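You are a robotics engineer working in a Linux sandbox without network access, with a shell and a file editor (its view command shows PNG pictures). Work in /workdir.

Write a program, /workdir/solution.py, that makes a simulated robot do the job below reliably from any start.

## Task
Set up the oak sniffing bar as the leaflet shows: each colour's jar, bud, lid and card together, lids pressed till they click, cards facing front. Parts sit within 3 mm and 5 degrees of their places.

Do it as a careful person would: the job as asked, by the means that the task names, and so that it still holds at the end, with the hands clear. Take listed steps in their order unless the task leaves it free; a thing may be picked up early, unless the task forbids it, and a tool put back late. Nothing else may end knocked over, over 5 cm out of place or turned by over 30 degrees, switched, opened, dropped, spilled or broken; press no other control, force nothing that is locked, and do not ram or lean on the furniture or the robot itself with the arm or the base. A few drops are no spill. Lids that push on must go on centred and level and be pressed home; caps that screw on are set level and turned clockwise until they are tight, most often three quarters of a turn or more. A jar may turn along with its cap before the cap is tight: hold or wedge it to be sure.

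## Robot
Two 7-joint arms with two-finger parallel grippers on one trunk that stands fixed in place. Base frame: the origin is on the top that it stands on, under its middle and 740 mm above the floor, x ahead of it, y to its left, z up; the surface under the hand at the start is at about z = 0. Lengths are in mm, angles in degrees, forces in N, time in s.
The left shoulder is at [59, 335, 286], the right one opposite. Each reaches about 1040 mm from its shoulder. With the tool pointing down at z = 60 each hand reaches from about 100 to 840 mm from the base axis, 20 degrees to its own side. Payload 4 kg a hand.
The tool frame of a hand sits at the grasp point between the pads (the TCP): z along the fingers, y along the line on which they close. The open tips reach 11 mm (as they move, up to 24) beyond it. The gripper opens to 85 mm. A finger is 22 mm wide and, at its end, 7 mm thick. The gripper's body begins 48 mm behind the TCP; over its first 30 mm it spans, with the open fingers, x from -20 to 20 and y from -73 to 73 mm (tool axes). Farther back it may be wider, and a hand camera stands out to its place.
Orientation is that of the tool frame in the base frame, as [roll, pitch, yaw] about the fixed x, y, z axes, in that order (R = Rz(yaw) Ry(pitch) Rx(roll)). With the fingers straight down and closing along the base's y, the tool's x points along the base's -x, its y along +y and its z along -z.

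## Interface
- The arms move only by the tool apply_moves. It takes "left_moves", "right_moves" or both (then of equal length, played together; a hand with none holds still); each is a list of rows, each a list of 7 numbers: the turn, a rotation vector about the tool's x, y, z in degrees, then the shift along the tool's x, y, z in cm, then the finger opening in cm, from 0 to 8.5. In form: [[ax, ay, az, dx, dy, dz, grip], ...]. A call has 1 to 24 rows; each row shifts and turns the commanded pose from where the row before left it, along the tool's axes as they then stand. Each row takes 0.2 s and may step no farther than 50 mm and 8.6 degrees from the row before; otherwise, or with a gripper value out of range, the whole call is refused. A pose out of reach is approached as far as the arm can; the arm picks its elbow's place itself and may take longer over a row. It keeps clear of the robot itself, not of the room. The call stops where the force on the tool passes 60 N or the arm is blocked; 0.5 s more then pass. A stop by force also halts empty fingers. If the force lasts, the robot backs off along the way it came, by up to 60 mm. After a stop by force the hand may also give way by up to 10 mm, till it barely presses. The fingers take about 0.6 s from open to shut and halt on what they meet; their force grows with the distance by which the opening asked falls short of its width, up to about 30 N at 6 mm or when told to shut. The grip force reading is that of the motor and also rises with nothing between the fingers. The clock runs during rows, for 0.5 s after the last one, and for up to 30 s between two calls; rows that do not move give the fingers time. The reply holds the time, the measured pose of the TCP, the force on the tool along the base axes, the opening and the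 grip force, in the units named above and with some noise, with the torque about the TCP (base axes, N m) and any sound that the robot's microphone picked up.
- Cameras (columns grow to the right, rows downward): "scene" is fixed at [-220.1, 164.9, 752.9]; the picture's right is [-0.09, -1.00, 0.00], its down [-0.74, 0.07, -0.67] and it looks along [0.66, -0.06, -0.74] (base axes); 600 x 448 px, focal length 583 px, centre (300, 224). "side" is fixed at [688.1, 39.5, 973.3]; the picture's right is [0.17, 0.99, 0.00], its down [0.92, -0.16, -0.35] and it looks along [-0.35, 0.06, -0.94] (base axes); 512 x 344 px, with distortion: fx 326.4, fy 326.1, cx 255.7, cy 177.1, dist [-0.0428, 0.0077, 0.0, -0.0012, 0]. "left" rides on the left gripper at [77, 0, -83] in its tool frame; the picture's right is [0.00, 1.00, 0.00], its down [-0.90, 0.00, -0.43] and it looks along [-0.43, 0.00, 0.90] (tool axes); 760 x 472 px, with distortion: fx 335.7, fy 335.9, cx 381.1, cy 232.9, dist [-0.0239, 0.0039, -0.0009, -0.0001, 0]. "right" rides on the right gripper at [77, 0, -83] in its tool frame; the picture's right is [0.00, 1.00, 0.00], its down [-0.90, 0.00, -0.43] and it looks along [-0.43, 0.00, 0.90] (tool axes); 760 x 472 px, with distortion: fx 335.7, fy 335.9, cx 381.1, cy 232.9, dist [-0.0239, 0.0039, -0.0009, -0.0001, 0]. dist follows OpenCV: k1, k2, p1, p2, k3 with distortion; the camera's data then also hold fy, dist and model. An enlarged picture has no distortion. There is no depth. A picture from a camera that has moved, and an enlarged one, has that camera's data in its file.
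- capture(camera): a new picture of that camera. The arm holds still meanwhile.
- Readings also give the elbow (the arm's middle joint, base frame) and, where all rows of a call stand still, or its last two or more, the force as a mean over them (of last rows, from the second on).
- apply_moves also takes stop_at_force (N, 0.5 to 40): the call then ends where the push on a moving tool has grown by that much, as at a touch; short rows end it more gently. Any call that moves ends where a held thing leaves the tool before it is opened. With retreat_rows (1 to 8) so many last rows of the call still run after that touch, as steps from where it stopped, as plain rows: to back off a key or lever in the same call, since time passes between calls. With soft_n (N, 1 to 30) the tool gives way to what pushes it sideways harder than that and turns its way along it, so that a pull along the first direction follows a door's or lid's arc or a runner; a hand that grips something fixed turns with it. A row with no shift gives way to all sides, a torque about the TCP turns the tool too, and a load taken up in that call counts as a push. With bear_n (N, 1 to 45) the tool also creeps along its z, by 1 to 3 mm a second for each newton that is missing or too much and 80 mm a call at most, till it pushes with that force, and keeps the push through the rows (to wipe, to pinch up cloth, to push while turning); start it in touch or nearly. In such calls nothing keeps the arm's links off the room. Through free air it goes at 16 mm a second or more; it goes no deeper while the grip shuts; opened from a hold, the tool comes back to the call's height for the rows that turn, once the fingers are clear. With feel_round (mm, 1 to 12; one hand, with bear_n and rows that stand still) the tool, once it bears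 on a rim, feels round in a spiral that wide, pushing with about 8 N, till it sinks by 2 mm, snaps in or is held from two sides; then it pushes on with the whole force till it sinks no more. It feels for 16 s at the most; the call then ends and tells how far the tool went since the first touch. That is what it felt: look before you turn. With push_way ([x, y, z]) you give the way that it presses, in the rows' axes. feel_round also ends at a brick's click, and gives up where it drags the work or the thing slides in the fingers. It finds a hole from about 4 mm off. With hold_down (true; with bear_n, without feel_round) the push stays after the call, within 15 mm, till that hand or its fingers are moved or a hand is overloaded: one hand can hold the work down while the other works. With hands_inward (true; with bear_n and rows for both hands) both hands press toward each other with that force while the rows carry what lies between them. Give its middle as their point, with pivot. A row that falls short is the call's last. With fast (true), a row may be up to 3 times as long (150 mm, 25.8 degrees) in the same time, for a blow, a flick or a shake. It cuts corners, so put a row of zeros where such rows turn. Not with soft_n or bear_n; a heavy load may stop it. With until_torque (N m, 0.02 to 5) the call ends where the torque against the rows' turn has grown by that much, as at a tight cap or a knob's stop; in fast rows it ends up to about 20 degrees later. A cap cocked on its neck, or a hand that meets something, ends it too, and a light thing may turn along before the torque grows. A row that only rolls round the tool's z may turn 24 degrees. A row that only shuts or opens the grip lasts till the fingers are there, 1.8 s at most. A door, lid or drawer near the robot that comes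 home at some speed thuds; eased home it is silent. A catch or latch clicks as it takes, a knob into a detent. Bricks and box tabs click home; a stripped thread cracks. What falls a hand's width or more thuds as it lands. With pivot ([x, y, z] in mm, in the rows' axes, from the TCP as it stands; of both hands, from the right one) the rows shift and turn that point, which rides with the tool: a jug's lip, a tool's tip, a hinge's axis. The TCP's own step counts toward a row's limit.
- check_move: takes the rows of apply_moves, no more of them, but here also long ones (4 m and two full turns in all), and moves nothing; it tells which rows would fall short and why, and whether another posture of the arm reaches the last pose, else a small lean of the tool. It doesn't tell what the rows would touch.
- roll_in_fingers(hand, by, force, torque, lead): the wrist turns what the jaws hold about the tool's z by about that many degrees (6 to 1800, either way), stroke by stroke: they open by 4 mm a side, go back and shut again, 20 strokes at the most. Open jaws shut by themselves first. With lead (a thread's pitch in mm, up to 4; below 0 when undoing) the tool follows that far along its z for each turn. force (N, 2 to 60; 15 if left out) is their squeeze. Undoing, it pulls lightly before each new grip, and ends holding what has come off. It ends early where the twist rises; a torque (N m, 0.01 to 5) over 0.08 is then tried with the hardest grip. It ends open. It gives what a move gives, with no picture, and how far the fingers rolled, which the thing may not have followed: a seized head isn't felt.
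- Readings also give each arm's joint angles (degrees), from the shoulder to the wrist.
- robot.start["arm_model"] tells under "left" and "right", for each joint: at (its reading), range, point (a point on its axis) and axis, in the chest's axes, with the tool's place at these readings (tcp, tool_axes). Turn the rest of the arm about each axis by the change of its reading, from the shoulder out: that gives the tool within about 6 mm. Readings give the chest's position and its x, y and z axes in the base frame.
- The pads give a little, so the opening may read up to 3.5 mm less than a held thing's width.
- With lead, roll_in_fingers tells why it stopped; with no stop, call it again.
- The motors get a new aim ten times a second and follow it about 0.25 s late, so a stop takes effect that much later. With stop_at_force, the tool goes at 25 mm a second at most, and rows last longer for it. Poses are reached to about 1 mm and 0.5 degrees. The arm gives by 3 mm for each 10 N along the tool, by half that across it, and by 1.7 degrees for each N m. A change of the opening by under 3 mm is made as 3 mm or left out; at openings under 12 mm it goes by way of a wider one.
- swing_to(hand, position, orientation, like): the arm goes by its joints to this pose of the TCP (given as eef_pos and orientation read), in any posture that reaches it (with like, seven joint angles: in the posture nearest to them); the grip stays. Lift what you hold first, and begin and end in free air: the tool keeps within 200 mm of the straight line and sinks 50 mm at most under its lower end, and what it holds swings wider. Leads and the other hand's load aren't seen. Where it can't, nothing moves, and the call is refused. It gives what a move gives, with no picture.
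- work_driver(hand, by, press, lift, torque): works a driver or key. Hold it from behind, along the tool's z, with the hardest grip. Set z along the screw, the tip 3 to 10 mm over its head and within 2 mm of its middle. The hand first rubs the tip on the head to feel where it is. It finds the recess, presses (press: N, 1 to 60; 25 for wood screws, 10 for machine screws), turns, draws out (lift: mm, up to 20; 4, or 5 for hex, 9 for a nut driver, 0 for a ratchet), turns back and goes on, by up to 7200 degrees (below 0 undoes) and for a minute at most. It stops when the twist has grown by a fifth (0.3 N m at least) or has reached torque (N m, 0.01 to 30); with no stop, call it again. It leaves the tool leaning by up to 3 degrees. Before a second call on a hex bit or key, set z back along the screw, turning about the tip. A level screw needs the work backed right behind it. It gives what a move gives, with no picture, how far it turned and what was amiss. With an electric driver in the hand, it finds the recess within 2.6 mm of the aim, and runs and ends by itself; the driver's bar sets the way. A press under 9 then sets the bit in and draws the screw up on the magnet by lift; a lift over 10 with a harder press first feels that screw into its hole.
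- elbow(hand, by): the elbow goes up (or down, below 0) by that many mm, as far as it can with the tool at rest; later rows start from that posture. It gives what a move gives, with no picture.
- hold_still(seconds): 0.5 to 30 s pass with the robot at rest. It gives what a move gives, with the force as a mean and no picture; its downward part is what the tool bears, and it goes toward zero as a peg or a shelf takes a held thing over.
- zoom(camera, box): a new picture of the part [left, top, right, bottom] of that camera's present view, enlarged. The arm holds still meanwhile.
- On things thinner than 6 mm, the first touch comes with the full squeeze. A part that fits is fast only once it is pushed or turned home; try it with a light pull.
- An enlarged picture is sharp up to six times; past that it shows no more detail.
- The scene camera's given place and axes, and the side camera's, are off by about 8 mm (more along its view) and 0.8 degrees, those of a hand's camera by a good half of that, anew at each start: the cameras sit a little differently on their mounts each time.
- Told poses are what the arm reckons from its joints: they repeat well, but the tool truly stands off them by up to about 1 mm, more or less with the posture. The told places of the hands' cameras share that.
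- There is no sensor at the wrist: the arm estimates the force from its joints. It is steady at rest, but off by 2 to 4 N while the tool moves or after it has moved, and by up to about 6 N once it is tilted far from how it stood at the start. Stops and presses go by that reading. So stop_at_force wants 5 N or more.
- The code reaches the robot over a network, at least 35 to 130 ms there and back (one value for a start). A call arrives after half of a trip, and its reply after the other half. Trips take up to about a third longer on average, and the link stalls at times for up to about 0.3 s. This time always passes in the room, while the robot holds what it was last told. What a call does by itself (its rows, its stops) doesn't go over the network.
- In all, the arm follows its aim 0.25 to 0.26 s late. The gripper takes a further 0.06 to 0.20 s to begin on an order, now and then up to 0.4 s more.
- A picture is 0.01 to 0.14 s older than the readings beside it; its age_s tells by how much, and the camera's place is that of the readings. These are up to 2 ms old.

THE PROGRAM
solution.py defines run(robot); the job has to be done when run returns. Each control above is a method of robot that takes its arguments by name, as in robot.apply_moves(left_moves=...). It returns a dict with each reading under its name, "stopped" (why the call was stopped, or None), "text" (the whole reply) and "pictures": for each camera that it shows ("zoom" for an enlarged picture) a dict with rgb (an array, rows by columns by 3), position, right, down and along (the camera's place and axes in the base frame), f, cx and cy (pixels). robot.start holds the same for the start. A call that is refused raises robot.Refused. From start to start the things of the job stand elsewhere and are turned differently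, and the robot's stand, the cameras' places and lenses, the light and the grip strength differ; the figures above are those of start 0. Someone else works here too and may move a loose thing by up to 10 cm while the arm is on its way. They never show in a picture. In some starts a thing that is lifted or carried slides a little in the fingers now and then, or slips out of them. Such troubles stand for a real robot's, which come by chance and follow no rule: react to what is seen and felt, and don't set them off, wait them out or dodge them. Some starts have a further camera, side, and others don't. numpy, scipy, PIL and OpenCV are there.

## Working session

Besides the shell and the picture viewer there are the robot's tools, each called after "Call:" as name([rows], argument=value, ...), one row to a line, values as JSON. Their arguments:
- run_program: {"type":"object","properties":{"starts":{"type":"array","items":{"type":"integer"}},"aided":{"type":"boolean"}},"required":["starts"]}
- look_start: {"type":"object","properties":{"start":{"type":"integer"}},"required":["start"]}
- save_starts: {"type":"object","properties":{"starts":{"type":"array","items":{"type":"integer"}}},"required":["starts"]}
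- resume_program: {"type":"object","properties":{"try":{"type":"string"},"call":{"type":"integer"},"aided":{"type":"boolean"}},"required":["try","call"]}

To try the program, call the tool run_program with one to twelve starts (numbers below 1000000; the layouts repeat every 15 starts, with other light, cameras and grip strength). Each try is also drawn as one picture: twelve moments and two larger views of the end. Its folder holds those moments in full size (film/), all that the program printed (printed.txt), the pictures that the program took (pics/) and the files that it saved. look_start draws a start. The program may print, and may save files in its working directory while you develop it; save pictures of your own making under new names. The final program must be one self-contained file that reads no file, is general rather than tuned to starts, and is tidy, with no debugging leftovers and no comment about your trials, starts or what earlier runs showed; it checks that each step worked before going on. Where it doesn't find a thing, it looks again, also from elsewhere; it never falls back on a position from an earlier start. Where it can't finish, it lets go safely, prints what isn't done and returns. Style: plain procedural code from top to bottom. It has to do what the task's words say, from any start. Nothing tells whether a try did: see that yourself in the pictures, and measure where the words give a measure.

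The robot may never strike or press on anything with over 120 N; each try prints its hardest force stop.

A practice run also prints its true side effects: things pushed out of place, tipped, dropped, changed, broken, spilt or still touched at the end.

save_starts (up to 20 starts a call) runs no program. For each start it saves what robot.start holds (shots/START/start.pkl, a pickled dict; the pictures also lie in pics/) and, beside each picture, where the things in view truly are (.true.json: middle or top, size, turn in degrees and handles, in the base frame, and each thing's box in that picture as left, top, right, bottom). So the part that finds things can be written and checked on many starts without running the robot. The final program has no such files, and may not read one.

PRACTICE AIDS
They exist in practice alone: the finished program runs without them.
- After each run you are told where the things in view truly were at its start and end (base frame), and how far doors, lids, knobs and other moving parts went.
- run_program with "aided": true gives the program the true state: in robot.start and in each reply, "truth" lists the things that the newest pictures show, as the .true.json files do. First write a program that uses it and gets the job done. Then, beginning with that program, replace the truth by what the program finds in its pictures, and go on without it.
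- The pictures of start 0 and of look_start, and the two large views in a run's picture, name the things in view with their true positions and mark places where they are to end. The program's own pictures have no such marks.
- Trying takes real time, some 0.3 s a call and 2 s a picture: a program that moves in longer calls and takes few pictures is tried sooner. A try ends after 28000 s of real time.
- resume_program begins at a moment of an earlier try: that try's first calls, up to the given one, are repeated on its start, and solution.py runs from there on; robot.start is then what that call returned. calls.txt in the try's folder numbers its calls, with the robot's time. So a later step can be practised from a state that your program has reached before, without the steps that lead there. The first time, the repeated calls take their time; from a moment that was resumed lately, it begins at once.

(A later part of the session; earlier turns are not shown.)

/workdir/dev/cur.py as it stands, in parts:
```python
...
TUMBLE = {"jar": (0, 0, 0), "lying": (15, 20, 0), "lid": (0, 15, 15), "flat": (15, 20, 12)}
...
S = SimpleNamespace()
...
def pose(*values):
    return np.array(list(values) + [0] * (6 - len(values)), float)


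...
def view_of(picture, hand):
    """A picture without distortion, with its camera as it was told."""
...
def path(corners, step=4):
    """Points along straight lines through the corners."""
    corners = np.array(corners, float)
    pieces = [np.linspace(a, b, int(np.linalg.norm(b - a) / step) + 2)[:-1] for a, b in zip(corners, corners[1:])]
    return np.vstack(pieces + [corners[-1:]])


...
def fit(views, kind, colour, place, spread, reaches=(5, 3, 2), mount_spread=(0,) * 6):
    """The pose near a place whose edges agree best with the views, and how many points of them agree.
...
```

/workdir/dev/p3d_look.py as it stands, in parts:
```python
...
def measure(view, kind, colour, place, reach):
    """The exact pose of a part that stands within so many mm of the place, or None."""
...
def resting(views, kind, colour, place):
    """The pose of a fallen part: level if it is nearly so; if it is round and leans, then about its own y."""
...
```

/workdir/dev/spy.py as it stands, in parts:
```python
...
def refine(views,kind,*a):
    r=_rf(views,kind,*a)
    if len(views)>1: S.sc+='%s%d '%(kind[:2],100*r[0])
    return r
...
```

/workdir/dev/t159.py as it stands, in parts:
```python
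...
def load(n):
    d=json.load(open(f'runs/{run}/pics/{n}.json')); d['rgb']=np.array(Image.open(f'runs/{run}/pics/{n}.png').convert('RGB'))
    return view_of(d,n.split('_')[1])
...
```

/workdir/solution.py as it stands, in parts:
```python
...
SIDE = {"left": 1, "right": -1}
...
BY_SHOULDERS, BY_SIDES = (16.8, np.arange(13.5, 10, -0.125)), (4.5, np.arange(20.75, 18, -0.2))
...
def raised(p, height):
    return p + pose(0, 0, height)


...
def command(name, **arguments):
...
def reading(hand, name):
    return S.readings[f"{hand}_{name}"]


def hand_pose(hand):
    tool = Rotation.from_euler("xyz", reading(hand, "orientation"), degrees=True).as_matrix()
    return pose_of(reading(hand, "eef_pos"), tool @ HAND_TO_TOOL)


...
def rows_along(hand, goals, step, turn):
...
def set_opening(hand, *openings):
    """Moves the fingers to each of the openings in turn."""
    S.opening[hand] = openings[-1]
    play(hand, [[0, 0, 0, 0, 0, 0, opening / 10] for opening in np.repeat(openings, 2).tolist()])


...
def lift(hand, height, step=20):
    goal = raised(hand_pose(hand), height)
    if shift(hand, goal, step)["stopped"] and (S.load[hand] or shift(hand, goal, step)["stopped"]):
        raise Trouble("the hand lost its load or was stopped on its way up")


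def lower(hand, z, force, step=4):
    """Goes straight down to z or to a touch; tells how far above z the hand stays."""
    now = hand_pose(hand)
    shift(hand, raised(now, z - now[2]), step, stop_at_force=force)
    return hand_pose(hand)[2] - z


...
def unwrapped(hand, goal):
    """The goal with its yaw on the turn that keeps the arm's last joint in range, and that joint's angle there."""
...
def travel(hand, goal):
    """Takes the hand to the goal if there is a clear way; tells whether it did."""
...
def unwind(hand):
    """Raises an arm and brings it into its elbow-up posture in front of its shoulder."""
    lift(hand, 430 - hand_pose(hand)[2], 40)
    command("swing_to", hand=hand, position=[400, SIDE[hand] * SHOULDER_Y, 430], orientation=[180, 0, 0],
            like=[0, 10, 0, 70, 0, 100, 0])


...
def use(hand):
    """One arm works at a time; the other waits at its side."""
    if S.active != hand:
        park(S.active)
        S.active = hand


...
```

```bash
cd /workdir && python3 - <<'E'
from PIL import Image, ImageDraw
import glob,os,json
def names(r): return sorted((os.path.basename(p)[:-4] for p in glob.glob(f'runs/{r}/pics/*.png')),key=lambda n:int(n.split('_')[0]))
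def mont(r,ns,out):
    W,H=380,236
    im=Image.new('RGB',(W*4,H*((len(ns)+3)//4)))
    for i,n in enumerate(ns):
        p=Image.open(f'runs/{r}/pics/{n}.png').convert('RGB').resize((W,H)); ImageDraw.Draw(p).text((4,4),n,fill=(255,0,0)); im.paste(p,((i%4)*W,(i//4)*H))
    im.save(out)
n=names('123_start168'); mont('123_start168',n[32:60],'dev/m1.png')
n=names('123_start172'); print(len(n))
for i,x in enumerate(n[:190]):
    d=json.load(open(f'runs/123_start172/pics/{x}.json'))
    if i>105: print(i,x,[int(v) for v in d['position']],end='; ')
E
```

```text
469
106 948_right [373, -170, 512]; 107 952_right [429, -253, 512]; 108 962_right [316, -135, 513]; 109 968_left [499, 299, 294]; 110 971_left [575, 298, 292]; 111 974_left [575, 433, 294]; 112 979_left [537, 302, 195]; 113 985_left [537, 302, 133]; 114 1344_left [510, 312, 342]; 115 1347_left [333, 156, 512]; 116 1351_left [372, 170, 512]; 117 1355_left [429, 254, 513]; 118 1359_left [621, 194, 512]; 119 1362_left [319, 134, 520]; 120 1367_right [333, -156, 514]; 121 1371_right [372, -169, 514]; 122 1374_right [429, -254, 512]; 123 1384_right [316, -135, 513]; 124 1391_left [502, 305, 293]; 125 1394_left [578, 302, 293]; 126 1397_left [578, 437, 293]; 127 1401_left [527, 304, 195]; 128 1407_left [527, 302, 133]; 129 1766_left [509, 312, 342]; 130 1769_left [335, 156, 512]; 131 1774_left [372, 170, 513]; 132 1777_left [429, 253, 513]; 133 1787_left [314, 136, 512]; 134 1792_right [334, -156, 513]; 135 1796_right [373, -170, 513]; 136 1800_right [429, -253, 513]; 137 1810_right [316, -136, 512]; 138 1816_left [498, 300, 292]; 139 1820_left [576, 301, 292]; 140 1823_left [575, 435, 293]; 141 1827_left [523, 302, 194]; 142 1829_left [524, 302, 134]; 143 2187_left [505, 309, 342]; 144 2190_left [335, 155, 512]; 145 2194_left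 [372, 170, 513]; 146 2197_left [429, 253, 513]; 147 2201_left [621, 194, 513]; 148 2204_left [319, 134, 518]; 149 2209_right [335, -156, 514]; 150 2214_right [372, -171, 514]; 151 2217_right [429, -253, 513]; 152 2227_right [315, -136, 512]; 153 2233_left [495, 296, 293]; 154 2236_left [572, 298, 293]; 155 2239_left [572, 430, 292]; 156 2242_left [620, 393, 195]; 157 2248_left [621, 392, 134]; 158 2603_left [507, 309, 341]; 159 2606_left [334, 156, 513]; 160 2610_left [372, 169, 512]; 161 2613_left [429, 253, 512]; 162 2624_left [315, 136, 512]; 163 2629_right [334, -156, 514]; 164 2633_right [373, -170, 513]; 165 2637_right [428, -253, 513]; 166 2647_right [318, -136, 512]; 167 2653_left [499, 303, 293]; 168 2656_left [575, 302, 292]; 169 2659_left [575, 435, 292]; 170 2663_left [532, 301, 196]; 171 2665_left [531, 301, 134]; 172 3024_left [506, 311, 343]; 173 3027_left [335, 156, 513]; 174 3031_left [372, 170, 513]; 175 3034_left [428, 254, 512]; 176 3039_left [623, 195, 513]; 177 3042_left [316, 136, 513]; 178 3047_right [335, -156, 514]; 179 3051_right [373, -169, 514]; 180 3054_right [429, -254, 513]; 181 3064_right [317, -135, 511]; 182 3070_left [495, 300, 293]; 183 3073_left [574, 302, 292]; 184 3076_left [574, 434, 293]; 185 3080_left [509, 308, 194]; 186 3082_left [509, 307, 133]; 187 3440_left [504, 309, 342]; 188 3443_left [335, 157, 514]; 189 3447_left [372, 170, 511]; 
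```

View /workdir/dev/m1.png

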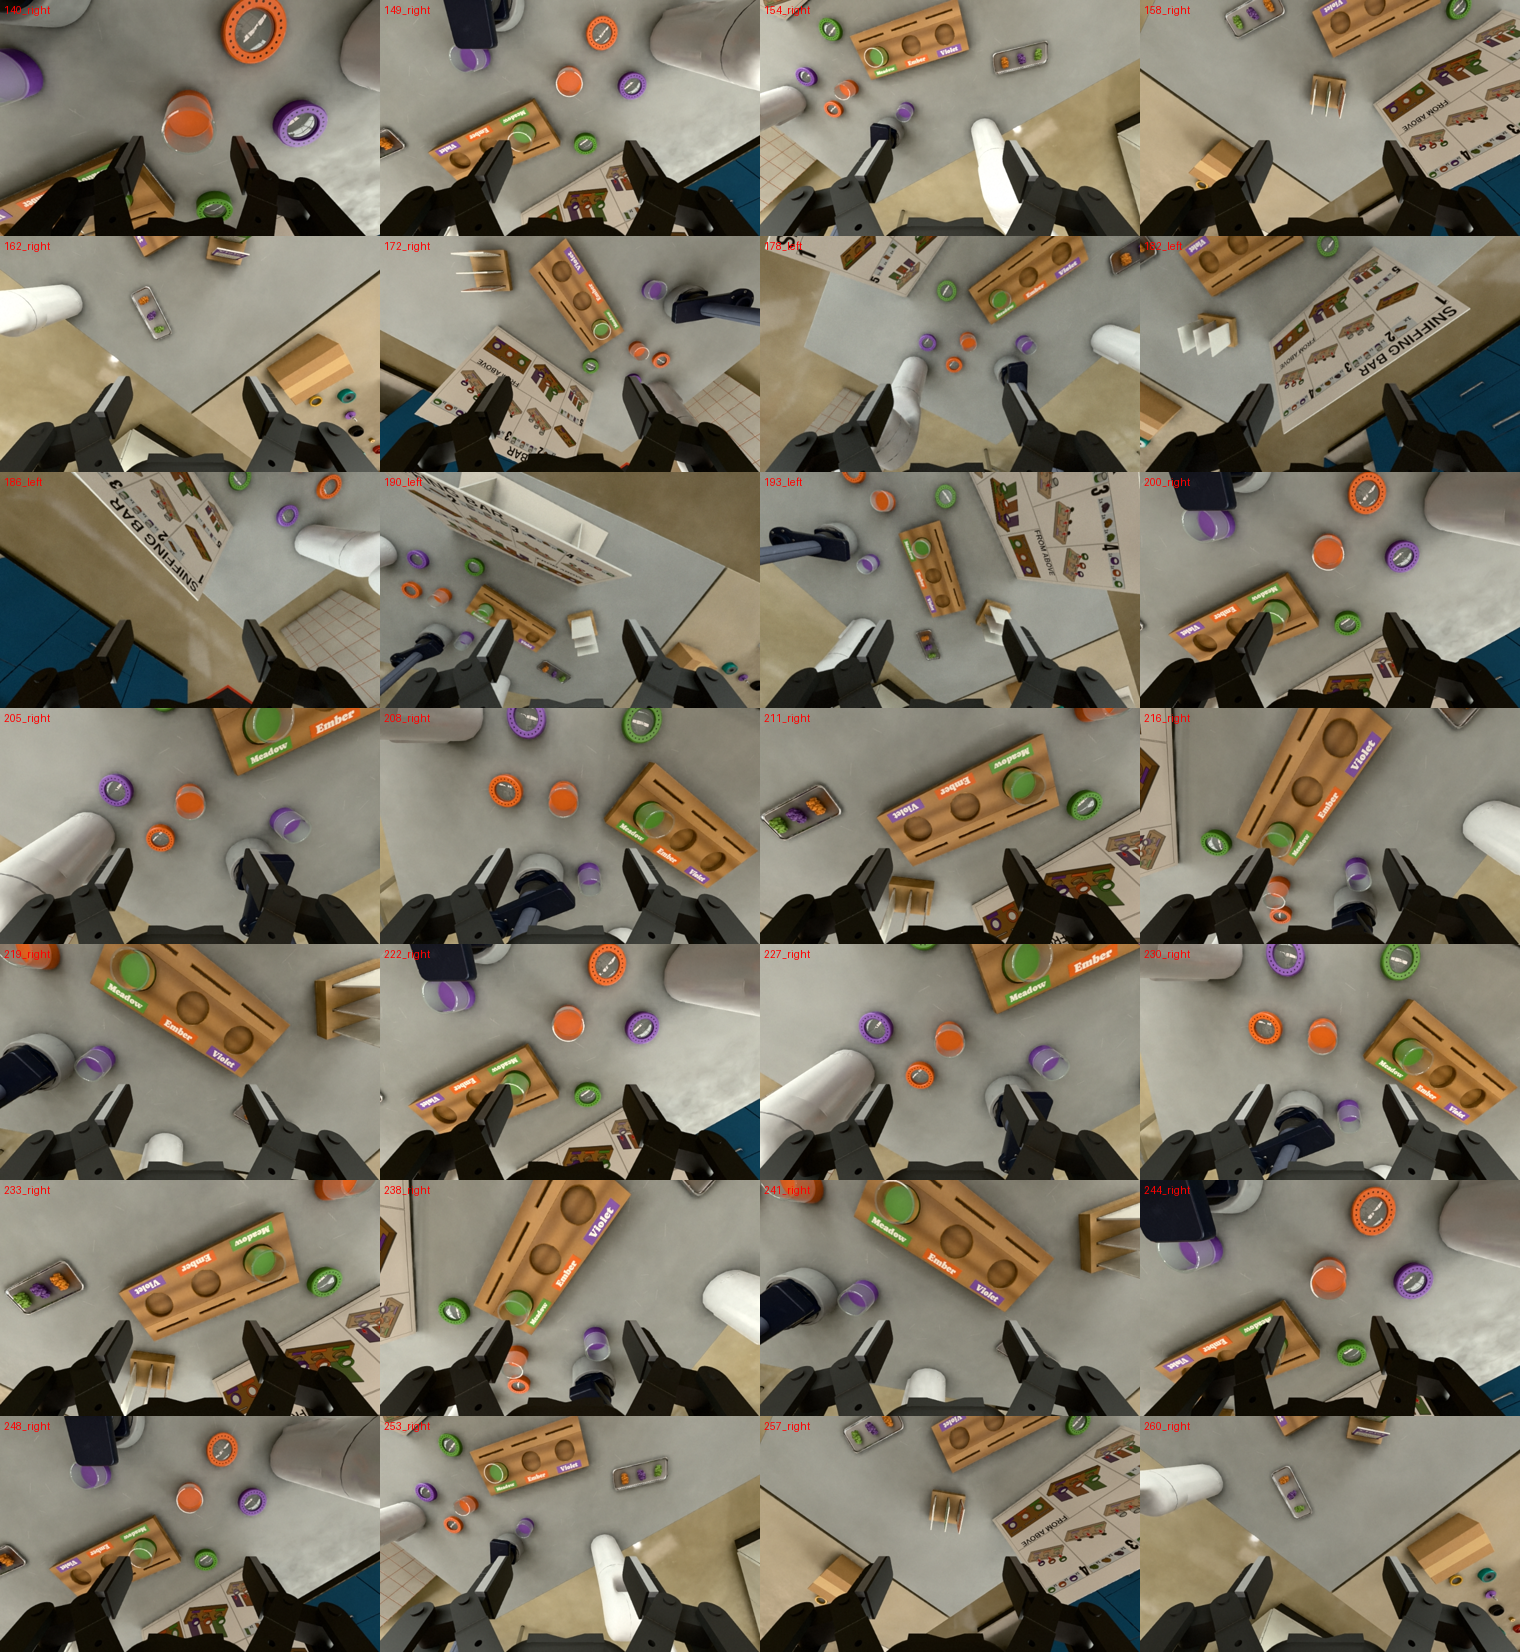

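View /workdir/runs/123_start172/film.png

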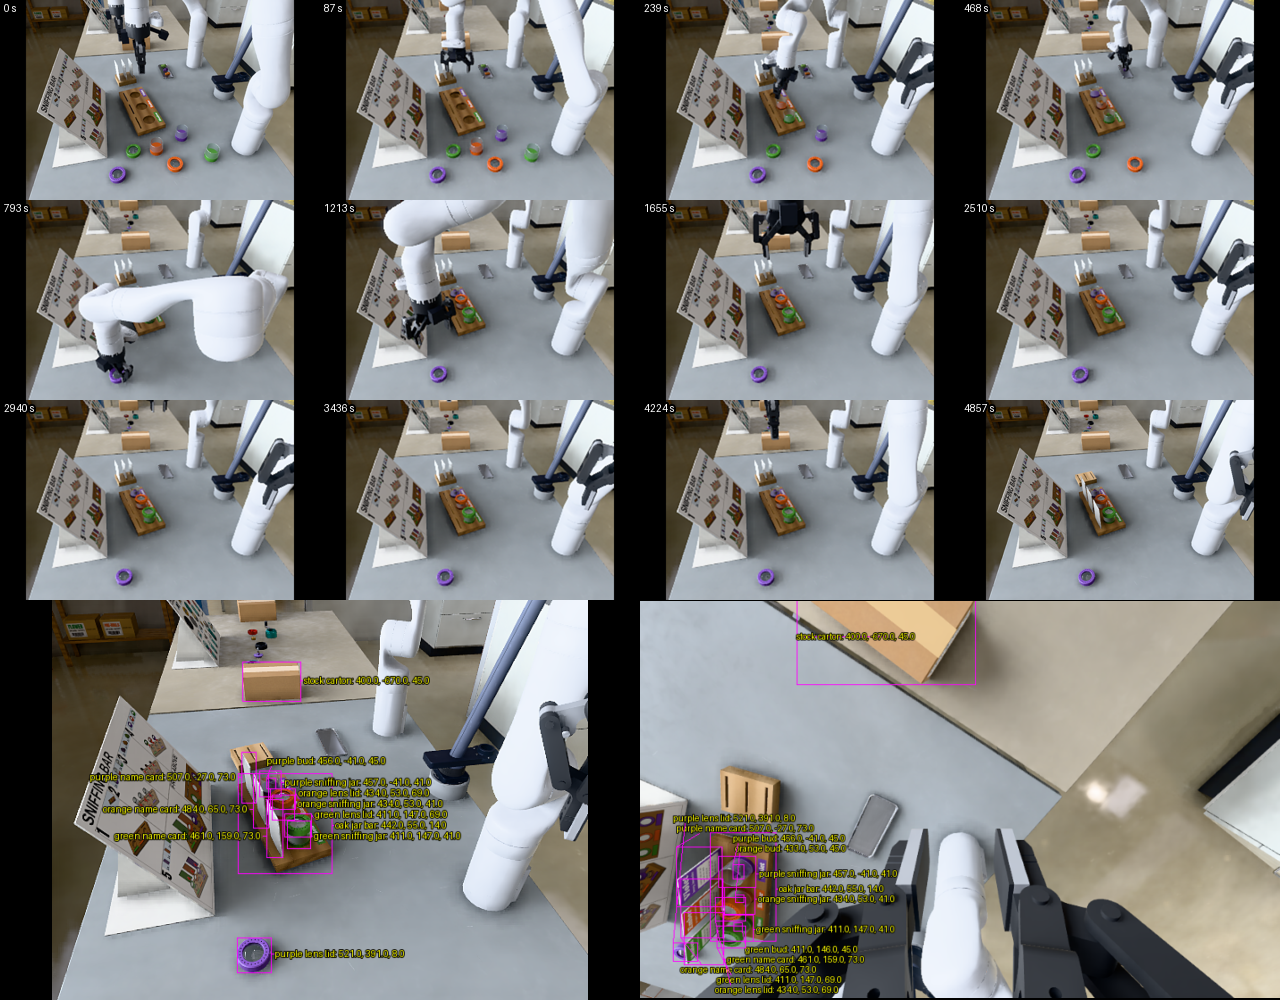

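```bash
cd /workdir && awk '{if($4=="check_move"){n++; if(n==1)s=$1} else {if(n>8)print s,n,$2; n=0}}' runs/123_start172/calls.txt | head -8; awk '{if($4=="check_move"){n++; if(n==1)s=$1} else {if(n>3)print "157:",s,n,$2; n=0}}' runs/120_start157/calls.txt | head; cat > dev/t43.py <<'E'
import sys, json, glob, os, numpy as np
from PIL import Image
exec(''.join(open(f'dev/{p}.py').read() for p in 'p1_head p2_move p3a_view p3b_find p3c_fit p3d_look p4_steps'.split()))
np.set_printoptions(precision=2,suppress=True,linewidth=150)
S.mount={'left':pose(),'right':pose()}; S.places={}; S.done=set()
run='123_start168'
def load(n):
    d=json.load(open(f'runs/{run}/pics/{n}.json')); d['rgb']=np.array(Image.open(f'runs/{run}/pics/{n}.png').convert('RGB'))
    return view_of(d,n.split('_')[1])
def names(r): return sorted((os.path.basename(p)[:-4] for p in glob.glob(f'runs/{r}/pics/*.png')),key=lambda n:int(n.split('_')[0]))
if __name__=='__main__':
  for x in names('123_start172')[84:104]:
    d=json.load(open(f'runs/123_start172/pics/{x}.json')); print(x,[int(v) for v in d['position']],round(np.degrees(np.arccos(-d['along'][2]))),end='; ')
  print()
  close=[load(n+'_right') for n in '200 205 208'.split()]
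  for kind in ('jar','lying'):
    sc,p=refine(close,kind,'orange',pose(137,130,26),(15,15,15,*TUMBLE[kind])); print(kind,sc,p,resting(close,kind,'orange',p))
  for z in (0,15,26,40):
    sc,p=refine(close,'jar','orange',pose(137,130,z),(15,15,0,0,0,0)); print(z,sc,p,fit(close,'jar','orange',p,(5,5,15,0,4,4),(8,5,3,2)))
  v=load('244_right'); print(v.told,measure(v,'jar','orange',pose(137,130),14))
E
python3 dev/t43.py
```

```text
82 16 152.5
516 48 739.6
565 144 761.3
710 144 784.1
934 48 910.3
983 144 931.9
1128 144 953.7
1354 48 1082.5
157: 143 7 223.2
487_right [451, -18, 198] 25; 488_zoom [451, -19, 198] 25; 491_right [531, 326, 208] 16; 496_right [531, 326, 149] 15; 508_right [467, 131, 232] 16; 510_right [464, 130, 195] 15; 514_right [464, 130, 238] 15; 517_right [392, 221, 212] 26; 529_left [305, 304, 195] 26; 531_left [307, 304, 134] 26; 539_left [358, 34, 218] 25; 541_left [358, 35, 179] 25; 545_left [357, 36, 227] 25; 548_left [355, 55, 212] 25; 558_left [494, 323, 195] 25; 560_left [495, 322, 134] 25; 918_left [510, 311, 342] 25; 921_left [335, 155, 512] 25; 925_left [372, 170, 511] 25; 928_left [429, 253, 513] 25; 
jar 0.9192135 [135.44 128.14  17.03   0.     0.     0.  ] [134.17 128.02  17.3   58.97   0.     0.  ]
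lying 0.48542753 [130.91 127.46  22.82  29.12  20.82   0.  ] [130.91 127.46  22.82  29.12  20.82   0.  ]
0 0.9133527 [130.26 126.96   0.     0.     0.     0.  ] (array([136.79, 132.23,  14.23,   0.  ,  -5.63,   2.  ]), np.int64(37))
15 0.91246796 [135.18 128.26  15.     0.     0.     0.  ] (array([133.65, 127.98,  16.7 ,   0.  ,   4.93,  -7.31]), np.int64(68))
26 0.8819491 [136.09 129.56  26.     0.     0.     0.  ] (array([136.  , 130.77,  18.28,  -0.  ,  -3.97,   6.13]), np.int64(51))
40 0.74995965 [137.32 133.79  40.     0.     0.     0.  ] (array([136.38, 133.12,  27.97,  -0.  ,   4.33,  -3.93]), np.int64(50))
[ 58.3  130.6  245.6   88.73   0.23 154.72] [134.86 126.07  -0.44   0.     0.     0.  ]
```

```bash
cd /workdir && cp dev/sol_123.py solution.py && cat >> solution.py <<'E'


def run(robot):
    S.robot, S.readings, S.active, S.clicks, S.bud_grip = robot, robot.start, "right", 0, BY_SHOULDERS
    S.opening, S.load, S.mount = dict.fromkeys(SIDE, 85), dict.fromkeys(SIDE), dict.fromkeys(SIDE, pose())
    S.places, S.portraits, S.searches, S.awkward = {}, {}, Counter(), []
    S.lifted, S.done, S.checked = set(), set(), set()
    for hand in SIDE: unwind(hand)
    use('left')
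    def probe():
        print(hand_pose('left').round(),reading('left','joint angles'),hand_pose('right').round(),reading('right','elbow'))
        for g in ((457,-41,84,0),(457,-41,84,90),(457,-41,84,180),(434,53,84,90)):
            goal=unwrapped('left',pose(*g))[0]; way=np.linspace(hand_pose('left'),raised(goal,51),7)
            print(g,command("check_move",left_moves=rows_along('left',[*way,goal],400,90))['text'][:330])
    probe()
    travel('left',pose(552,377,63,43)); set_opening('left',0); probe()
    raise SystemExit
E
sed -n 76,100p runs/123_start172/calls.txt | tr '\n' ';'; python3 - <<'E'
import json,glob,os
for x in sorted((os.path.basename(p)[:-4] for p in glob.glob('/workdir/runs/123_start172/pics/*.png')),key=lambda n:int(n.split('_')[0]))[4:30]:
    print(x,[int(v) for v in json.load(open(f'/workdir/runs/123_start172/pics/{x}.json'))['position']],end='; ')
E
```

```text
76 136.4 s check_move;77 138.8 s apply_moves;78 139.0 s capture;79 142.6 s check_move;80 147.7 s apply_moves;81 147.8 s capture;82 148.4 s check_move;83 148.6 s check_move;84 148.7 s check_move;85 148.9 s check_move;86 149.0 s check_move;87 149.2 s check_move;88 149.4 s check_move;89 149.5 s check_move;90 149.7 s check_move;91 149.8 s check_move;92 150.0 s check_move;93 150.1 s check_move;94 150.3 s check_move;95 150.4 s check_move;96 150.7 s check_move;97 150.8 s check_move;98 152.5 s apply_moves;99 160.6 s swing_to;100 161.0 s check_move;011_right [335, -157, 513]; 016_right [373, -170, 513]; 024_left [334, 157, 513]; 029_left [373, 170, 512]; 033_left [365, -12, 403]; 038_left [460, 107, 403]; 041_left [395, 206, 254]; 045_left [459, 89, 253]; 049_left [326, 92, 253]; 052_left [360, -56, 252]; 056_left [488, -89, 253]; 060_left [452, 39, 253]; 066_right [472, -2, 400]; 072_right [360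, 101, 403]; 075_right [318, 140, 253]; 079_right [439, 194, 253]; 082_right [427, 61, 253]; 086_right [445, -108, 253]; 089_right [497, 14, 254]; 093_right [365, -4, 252]; 096_right [360, -197, 314]; 100_right [154, 286, 219]; 124_right [208, 413, 229]; 128_right [205, 413, 185]; 140_right [426, 199, 213]; 147_right [426, 199, 174]; 
```

Call:
run_program(starts=[172], aided=true)

```text
start 172: the program ran to its end; ended at 31 s after 17 calls; force stops 0; side effects: none; picture: runs/124_start172/film.png
truly, at the start (base frame, mm): oak jar bar middle [442.0, 55.0, 14.0], turned -76.0 degrees; green sniffing jar middle [206.0, 356.0, 26.0], turned -114.0 degrees; green bud middle [259.0, -323.0, 14.0], turned -6.0 degrees; green name card middle [500.0, -216.0, 63.0], turned -76.0 degrees; orange sniffing jar middle [403.0, 293.0, 26.0], turned -96.0 degrees; orange bud middle [252.0, -228.0, 14.0], turned 8.0 degrees; orange name card middle [537.0, -207.0, 63.0], turned -76.0 degrees; purple sniffing jar middle [292.0, 244.0, 26.0], turned -84.0 degrees; purple bud middle [255.0, -275.0, 14.0], turned 22.0 degrees; purple name card middle [463.0, -225.0, 63.0], turned -76.0 degrees; green lens lid middle [491.0, 287.0, 8.0], turned -85.0 degrees; orange lens lid middle [348.0, 370.0, 8.0], turned -76.0 degrees; purple lens lid middle [552.0, 377.0, 8.0], turned -113.0 degrees; card holder middle [499.0, -216.0, 13.0], turned -76.0 degrees; leaflet middle [695.0, 92.0, 133.0], turned -87.0 degrees; sample tray middle [255.0, -276.0, 4.0], turned -86.0 degrees
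truly, at the end (base frame, mm): oak jar bar middle [442.0, 55.0, 14.0], turned -76.0 degrees; green sniffing jar middle [206.0, 356.0, 26.0], turned -114.0 degrees; green bud middle [259.0, -323.0, 14.0], turned -6.0 degrees; green name card middle [500.0, -216.0, 63.0], turned -76.0 degrees; orange sniffing jar middle [403.0, 293.0, 26.0], turned -96.0 degrees; orange bud middle [252.0, -228.0, 14.0], turned 8.0 degrees; orange name card middle [537.0, -207.0, 63.0], turned -76.0 degrees; purple sniffing jar middle [292.0, 244.0, 26.0], turned -84.0 degrees; purple bud middle [255.0, -275.0, 14.0], turned 22.0 degrees; purple name card middle [463.0, -225.0, 63.0], turned -76.0 degrees; green lens lid middle [491.0, 287.0, 8.0], turned -85.0 degrees; orange lens lid middle [348.0, 370.0, 8.0], turned -76.0 degrees; purple lens lid middle [552.0, 377.0, 8.0], turned -113.0 degrees; leaflet middle [695.0, 92.0, 133.0], turned -87.0 degrees; stock carton middle [400.0, -670.0, 45.0], turned -93.0 degrees
[400. 330. 430. 180.   0.  -0.] [-2.2, 3.8, -2.3, 80.0, 0.3, 96.2, -0.1] [ 228. -589.  450.  123.   -0.   -0.] [55.0, -334.1, 707.1]
(457, -41, 84, 0) every row is in reach
(457, -41, 84, 90) every row is in reach
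(457, -41, 84, 180) every row is in reach
(434, 53, 84, 90) every row is in reach
[551. 376.  63.  43.   0.  -0.] [-21.2, 44.5, -25.2, 94.7, 24.0, 46.2, 122.4] [ 229. -589.  450.  123.   -0.   -0.] [55.0, -334.1, 707.1]
(457, -41, 84, 0) every row is in reach
(457, -41, 84, 90) every row is in reach
(457, -41, 84, 180) every row is in reach
(434, 53, 84, 90) every row is in reach
```

```bash
cd /workdir && cp dev/sol_123.py solution.py; awk '$1>=500 && $1<=940 && $4!="check_move"' runs/123_start172/calls.txt | tr '\n' ';' | cut -c1-1100; echo; sed -n '516,523p;562,566p;708,711p' runs/123_start172/calls.txt | tr '\n' ';'; ls runs/123_start172 runs/123_start172/film; python3 - <<'E'
from PIL import Image
import glob
f=sorted(glob.glob('/workdir/runs/123_start172/film/*'))
ims=[Image.open(x).convert('RGB') for x in (f[4],'/workdir/runs/123_start172/pics/560_left.png','/workdir/runs/123_start172/pics/548_left.png','/workdir/runs/123_start172/pics/918_left.png')]
im=Image.new('RGB',(1400,1000))
for i,p in enumerate(ims): im.paste(p.resize((700,500)),((i%2)*700,(i//2)*500))
im.save('/workdir/dev/m2.png')
E
```

```text
500 706.2 s apply_moves;501 706.3 s capture;502 708.1 s apply_moves;503 710.2 s apply_moves;504 711.9 s apply_moves;505 714.0 s apply_moves;506 714.9 s apply_moves;507 715.9 s apply_moves;509 720.5 s apply_moves;510 720.6 s capture;511 723.8 s apply_moves;512 723.9 s capture;513 726.3 s apply_moves;514 727.7 s apply_moves;515 728.9 s apply_moves;564 739.6 s apply_moves;709 761.3 s apply_moves;854 784.1 s apply_moves;856 788.0 s apply_moves;857 789.2 s apply_moves;858 790.0 s apply_moves;859 790.9 s apply_moves;860 793.3 s apply_moves;861 794.7 s apply_moves;862 796.1 s apply_moves;864 798.7 s apply_moves;865 798.9 s capture;867 804.0 s apply_moves;868 804.1 s capture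;870 809.8 s apply_moves;871 811.0 s apply_moves;872 811.1 s capture;874 815.0 s apply_moves;875 815.1 s capture;883 821.5 s apply_moves;884 822.8 s apply_moves;885 822.9 s capture;887 827.9 s apply_moves;889 831.7 s apply_moves;890 831.8 s capture;892 837.5 s apply_moves;893 838.8 s apply_moves;894 838.9 s capture;896 844.6 s apply_moves;897 848.2 s apply_moves;898 848.3 s capture;906 854.8 s apply_moves;907 856.0 s appl

516 729.1 s check_move;517 729.3 s check_move;518 729.4 s check_move;519 729.6 s check_move;520 729.7 s check_move;521 729.9 s check_move;522 730.0 s check_move;523 730.2 s check_move;562 736.1 s check_move;563 736.2 s check_move;564 739.6 s apply_moves;565 739.9 s check_move;566 740.0 s check_move;708 760.4 s check_move;709 761.3 s apply_moves;710 761.7 s check_move;711 761.8 s check_move;runs/123_start172:
calls.txt
film
film.png
pics
printed.txt
solution.py

runs/123_start172/film:
00_0s.png
01_87s.png
02_239s.png
03_468s.png
04_793s.png
05_1213s.png
06_1655s.png
07_2510s.png
08_2940s.png
09_3436s.png
10_4224s.png
11_4857s.png
```

View /workdir/dev/m2.png

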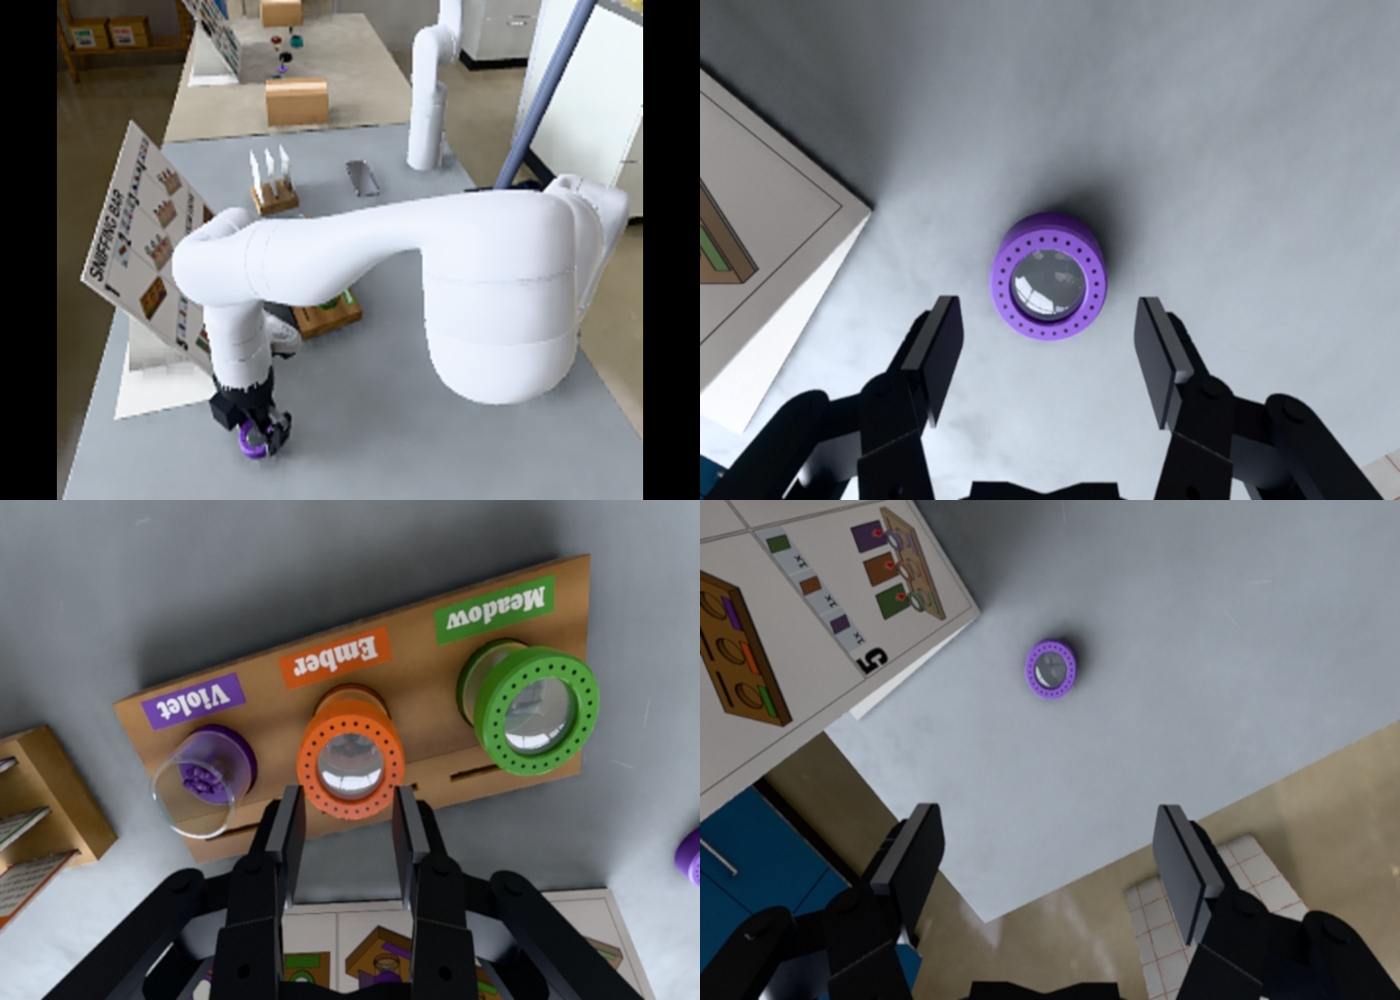

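```bash
cd /workdir && cp dev/sol_123.py solution.py && cat >> solution.py <<'E'


def run(robot):
    S.robot, S.readings, S.active, S.clicks, S.bud_grip = robot, robot.start, "left", 0, BY_SHOULDERS
    S.opening, S.load, S.mount = dict.fromkeys(SIDE, 85), dict.fromkeys(SIDE), dict.fromkeys(SIDE, pose())
    S.places, S.portraits, S.searches, S.awkward = {}, {}, Counter(), []
    S.lifted, S.done, S.checked = set(), set(), set()
    S.opening['left']=0
    def probe():
        print(hand_pose('left').round(),reading('left','joint angles'),hand_pose('right').round(),reading('right','joint angles'))
        for g in ((457,-41,84,90),):
            goal=unwrapped('left',pose(*g))[0]; way=np.linspace(hand_pose('left'),raised(goal,51),7)
            print(g,command("check_move",left_moves=rows_along('left',[*way,goal],400,90))['text'][:400])
    def tryit(f,*a):
        try: print('ok',f(*a))
        except Trouble as t: print('TR',t)
    probe()
    tryit(unwind,'left'); probe()
    tryit(travel,'left',pose(400,330,430,180)); probe()
    tryit(unwind,'left'); probe()
E
python3 - <<'E'
import pickle,glob
d=pickle.load(open(sorted(glob.glob('/workdir/shots/*/start.pkl'))[0],'rb'))['arm_model']['left']
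print([j['range'] for j in (d['joints'] if 'joints' in d else d)] if 'joints' in d else str(d)[:600])
E
```

```text
{'at': [-12.42, 23.72, -53.75, 91.56, 19.64, 74.73, 135.77], 'range': [[-175.0, 175.0], [-126.0, 126.0], [-175.0, 175.0], [2.0, 145.0], [-175.0, 175.0], [-117.0, 117.0], [-175.0, 175.0]], 'point': [[60.0, 330.0, -128.3], [58.8, 335.2, 0.0], [140.1, 359.7, 192.6], [219.0, 373.2, 387.3], [359.3, 228.2, 334.6], [432.4, 156.7, 306.8], [432.3, 156.5, 139.4]], 'axis': [[0.0, 0.0, -1.0], [-0.2151, 0.9766, 0.0], [0.3929, 0.0865, 0.9155], [0.5939, 0.7363, -0.3244], [0.6912, -0.6732, -0.2626], [0.6977, 0.7164, -0.0001], [0.0005, -0.0007, -1.0]], 'slides': [False, False, False, False, False, False, False
```

Call:
resume_program(try="123_start172", call=515)

```text
start 172: the program ran to its end; ended at 740 s after 10 calls; force stops 0; side effects: sb lid purple is still touched; picture: runs/125_start172/film.png
truly, at the start (base frame, mm): oak jar bar middle [442.0, 55.0, 14.0], turned -76.0 degrees; green sniffing jar middle [206.0, 356.0, 26.0], turned -114.0 degrees; green bud middle [259.0, -323.0, 14.0], turned -6.0 degrees; green name card middle [500.0, -216.0, 63.0], turned -76.0 degrees; orange sniffing jar middle [403.0, 293.0, 26.0], turned -96.0 degrees; orange bud middle [252.0, -228.0, 14.0], turned 8.0 degrees; orange name card middle [537.0, -207.0, 63.0], turned -76.0 degrees; purple sniffing jar middle [292.0, 244.0, 26.0], turned -84.0 degrees; purple bud middle [255.0, -275.0, 14.0], turned 22.0 degrees; purple name card middle [463.0, -225.0, 63.0], turned -76.0 degrees; green lens lid middle [491.0, 287.0, 8.0], turned -85.0 degrees; orange lens lid middle [348.0, 370.0, 8.0], turned -76.0 degrees; purple lens lid middle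 [552.0, 377.0, 8.0], turned -113.0 degrees; card holder middle [499.0, -216.0, 13.0], turned -76.0 degrees; leaflet middle [695.0, 92.0, 133.0], turned -87.0 degrees; sample tray middle [255.0, -276.0, 4.0], turned -86.0 degrees
truly, at the end (base frame, mm): oak jar bar middle [442.0, 55.0, 14.0], turned -76.0 degrees; green sniffing jar middle [411.0, 147.0, 41.0], turned -131.0 degrees; green bud middle [411.0, 146.0, 45.0], turned -77.0 degrees; green name card middle [500.0, -216.0, 63.0], turned -76.0 degrees; orange sniffing jar middle [434.0, 53.0, 41.0], turned -144.0 degrees; orange bud middle [433.0, 53.0, 45.0], turned -75.0 degrees; orange name card middle [537.0, -207.0, 63.0], turned -76.0 degrees; purple sniffing jar middle [457.0, -41.0, 41.0], turned 65.0 degrees; purple bud middle [456.0, -41.0, 45.0], turned -75.0 degrees; purple name card middle [463.0, -225.0, 63.0], turned -76.0 degrees; green lens lid middle [411.0, 147.0, 69.0], turned -146.0 degrees; orange lens lid middle [434.0, 53.0, 69.0], turned -127.0 degrees; purple lens lid middle [399.0, 330.0, 415.0], turned 22.0 degrees; stock carton middle [400.0, -670.0, 45.0], turned -93.0 degrees
[550. 377.  63.  45.   0.   0.] [133.4, -75.0, 94.6, 97.2, 75.6, 83.7, 85.8] [ 232. -591.  450.  123.   -0.   -0.] [-67.8, 0.9, -11.1, 79.5, 0.2, 99.9, -0.1]
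(457, -41, 84, 90) left hand would fall short: row 6, 7, 8 (row 6: joint 1 at its end (1 is at the shoulder); short by 7.0 mm and 1.0 degrees; another posture of the arm reaches the last pose)
TR swing_to was refused: it found no way there; nothing moved
[552. 377. 429.  45.   0.  -0.] [143.3, -41.8, 96.2, 50.8, 46.7, 114.6, 113.8] [ 232. -591.  450.  123.   -0.   -0.] [-67.8, 0.9, -11.1, 79.5, 0.2, 99.9, -0.1]
(457, -41, 84, 90) left hand would fall short: row 6, 7, 8 (row 6: joint 1 at its end (1 is at the shoulder); short by 10.0 mm and 1.0 degrees; another posture of the arm reaches the last pose)
ok True
[399. 330. 432. 180.   0.  -0.] [119.5, -4.5, 116.9, 81.6, 4.3, 96.2, -2.0] [ 232. -591.  450.  123.   -0.   -0.] [-67.8, 0.8, -11.1, 79.5, 0.2, 99.9, -0.1]
(457, -41, 84, 90) left hand would fall short: row 6, 7, 8 (row 6: joint 1 at its end (1 is at the shoulder); short by 17.0 mm and 3.0 degrees; another posture of the arm reaches the last pose)
TR swing_to was refused: it found no way there; nothing moved
[399. 330. 430. 180.   0.  -0.] [119.5, -4.5, 116.8, 81.9, 4.3, 95.9, -2.1] [ 232. -591.  450.  123.   -0.   -0.] [-67.8, 0.8, -11.1, 79.5, 0.2, 99.9, -0.1]
(457, -41, 84, 90) left hand would fall short: row 6, 7, 8 (row 6: joint 1 at its end (1 is at the shoulder); short by 16.0 mm and 3.0 degrees; another posture of the arm reaches the last pose)
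```

```bash
cd /workdir && python3 - <<'E'
t=open('solution.py').read()
i=t.index("    probe()\n    tryit(unwind")
t=t[:i]+'''    def q(): return reading('left','joint angles'), hand_pose('left').round()[:4], reading('left','finger_gap')
    lift('left',367,40)
    tryit(travel,'left',pose(400,330,430,180))
    def swing(share):
        now=np.array(reading('left','joint angles'))
        command("swing_to", hand='left', position=[400, 330, 430], orientation=[180, 0, 0], like=(now+share*([0, 10, 0, 70, 0, 100, 0]-now)).tolist()); return q()
    for share in (.2,.25,.33,.5,1): tryit(swing,share)
    probe()
'''
open('solution.py','w').write(t)
E
```

```text
(no output)
```

Call:
resume_program(try="123_start172", call=515)

```text
start 172: the program ran to its end; ended at 750 s after 9 calls; force stops 0; side effects: sb lid purple is still touched; picture: runs/126_start172/film.png
truly, at the start (base frame, mm): oak jar bar middle [442.0, 55.0, 14.0], turned -76.0 degrees; green sniffing jar middle [206.0, 356.0, 26.0], turned -114.0 degrees; green bud middle [259.0, -323.0, 14.0], turned -6.0 degrees; green name card middle [500.0, -216.0, 63.0], turned -76.0 degrees; orange sniffing jar middle [403.0, 293.0, 26.0], turned -96.0 degrees; orange bud middle [252.0, -228.0, 14.0], turned 8.0 degrees; orange name card middle [537.0, -207.0, 63.0], turned -76.0 degrees; purple sniffing jar middle [292.0, 244.0, 26.0], turned -84.0 degrees; purple bud middle [255.0, -275.0, 14.0], turned 22.0 degrees; purple name card middle [463.0, -225.0, 63.0], turned -76.0 degrees; green lens lid middle [491.0, 287.0, 8.0], turned -85.0 degrees; orange lens lid middle [348.0, 370.0, 8.0], turned -76.0 degrees; purple lens lid middle [552.0, 377.0, 8.0], turned -113.0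 degrees; card holder middle [499.0, -216.0, 13.0], turned -76.0 degrees; leaflet middle [695.0, 92.0, 133.0], turned -87.0 degrees; sample tray middle [255.0, -276.0, 4.0], turned -86.0 degrees
truly, at the end (base frame, mm): oak jar bar middle [442.0, 55.0, 14.0], turned -76.0 degrees; green sniffing jar middle [411.0, 147.0, 41.0], turned -131.0 degrees; green bud middle [411.0, 146.0, 45.0], turned -77.0 degrees; green name card middle [500.0, -216.0, 63.0], turned -76.0 degrees; orange sniffing jar middle [434.0, 53.0, 41.0], turned -144.0 degrees; orange bud middle [433.0, 53.0, 45.0], turned -75.0 degrees; orange name card middle [537.0, -207.0, 63.0], turned -76.0 degrees; purple sniffing jar middle [457.0, -41.0, 41.0], turned 65.0 degrees; purple bud middle [456.0, -41.0, 45.0], turned -75.0 degrees; purple name card middle [463.0, -225.0, 63.0], turned -76.0 degrees; green lens lid middle [411.0, 147.0, 69.0], turned -146.0 degrees; orange lens lid middle [434.0, 53.0, 69.0], turned -127.0 degrees; purple lens lid middle [399.0, 330.0, 415.0], turned 22.0 degrees; stock carton middle [400.0, -670.0, 45.0], turned -93.0 degrees
ok True
ok ([109.7, -18.9, 85.2, 81.8, 19.3, 99.5, -21.5], array([400., 331., 429., 180.]), 56.1)
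ok ([56.1, 4.5, 62.6, 81.5, -3.8, 96.5, 6.0], array([400., 330., 430., 180.]), 56.1)
ok ([36.9, 3.4, 40.4, 81.2, -2.0, 96.3, 3.3], array([399., 330., 430., 180.]), 56.1)
ok ([16.0, 3.4, 17.5, 80.6, -0.8, 96.3, 1.4], array([400., 330., 430., 180.]), 56.1)
ok ([-3.6, 3.9, -3.9, 80.0, 0.5, 96.2, -0.2], array([400., 330., 430., 180.]), 56.1)
[400. 330. 430. 180.  -0.  -0.] [-3.6, 3.9, -3.9, 80.0, 0.5, 96.2, -0.2] [ 232. -591.  450.  123.   -0.   -0.] [-67.8, 0.9, -11.1, 79.5, 0.2, 99.9, -0.1]
(457, -41, 84, 90) every row is in reach
```

```bash
cd /workdir && python3 - <<'E'
t=open('solution.py').read()
i=t.index("    lift('left',367,40)")
t=t[:i]+'''    lower('left',22,6); set_opening('left',72); lift('left',60)
    tryit(unwind,'left'); print(q())
    tryit(travel,'left',pose(400,330,430,180)); print(q())
    tryit(unwind,'left'); print(q())
'''
open('solution.py','w').write(t)
E
```

```text
(no output)
```

Call:
resume_program(try="123_start172", call=515)

```text
start 172: the program ran to its end; ended at 750 s after 9 calls; force stops 0; side effects: none; picture: runs/127_start172/film.png
truly, at the start (base frame, mm): oak jar bar middle [442.0, 55.0, 14.0], turned -76.0 degrees; green sniffing jar middle [206.0, 356.0, 26.0], turned -114.0 degrees; green bud middle [259.0, -323.0, 14.0], turned -6.0 degrees; green name card middle [500.0, -216.0, 63.0], turned -76.0 degrees; orange sniffing jar middle [403.0, 293.0, 26.0], turned -96.0 degrees; orange bud middle [252.0, -228.0, 14.0], turned 8.0 degrees; orange name card middle [537.0, -207.0, 63.0], turned -76.0 degrees; purple sniffing jar middle [292.0, 244.0, 26.0], turned -84.0 degrees; purple bud middle [255.0, -275.0, 14.0], turned 22.0 degrees; purple name card middle [463.0, -225.0, 63.0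], turned -76.0 degrees; green lens lid middle [491.0, 287.0, 8.0], turned -85.0 degrees; orange lens lid middle [348.0, 370.0, 8.0], turned -76.0 degrees; purple lens lid middle [552.0, 377.0, 8.0], turned -113.0 degrees; card holder middle [499.0, -216.0, 13.0], turned -76.0 degrees; leaflet middle [695.0, 92.0, 133.0], turned -87.0 degrees; sample tray middle [255.0, -276.0, 4.0], turned -86.0 degrees
truly, at the end (base frame, mm): oak jar bar middle [442.0, 55.0, 14.0], turned -76.0 degrees; green sniffing jar middle [411.0, 147.0, 41.0], turned -131.0 degrees; green bud middle [411.0, 146.0, 45.0], turned -77.0 degrees; green name card middle [500.0, -216.0, 63.0], turned -76.0 degrees; orange sniffing jar middle [434.0, 53.0, 41.0], turned -144.0 degrees; orange bud middle [433.0, 53.0, 45.0], turned -75.0 degrees; orange name card middle [537.0, -207.0, 63.0], turned -76.0 degrees; purple sniffing jar middle [457.0, -41.0, 41.0], turned 65.0 degrees; purple bud middle [456.0, -41.0, 45.0], turned -75.0 degrees; purple name card middle [463.0, -225.0, 63.0], turned -76.0 degrees; green lens lid middle [411.0, 147.0, 69.0], turned -146.0 degrees; orange lens lid middle [434.0, 53.0, 69.0], turned -127.0 degrees; purple lens lid middle [551.0, 377.0, 8.0], turned -113.0 degrees; stock carton middle [400.0, -670.0, 45.0], turned -93.0 degrees
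ok None
([-0.7, 3.9, -0.5, 80.0, 0.1, 96.2, 0.2], array([400., 330., 430., 180.]), 71.9)
ok True
([-0.7, 3.7, -0.6, 80.0, 0.1, 96.3, 0.1], array([399., 330., 431., 180.]), 71.9)
ok None
([-0.7, 3.7, -0.6, 80.1, 0.1, 96.2, 0.1], array([399., 330., 430., 180.]), 71.9)
```

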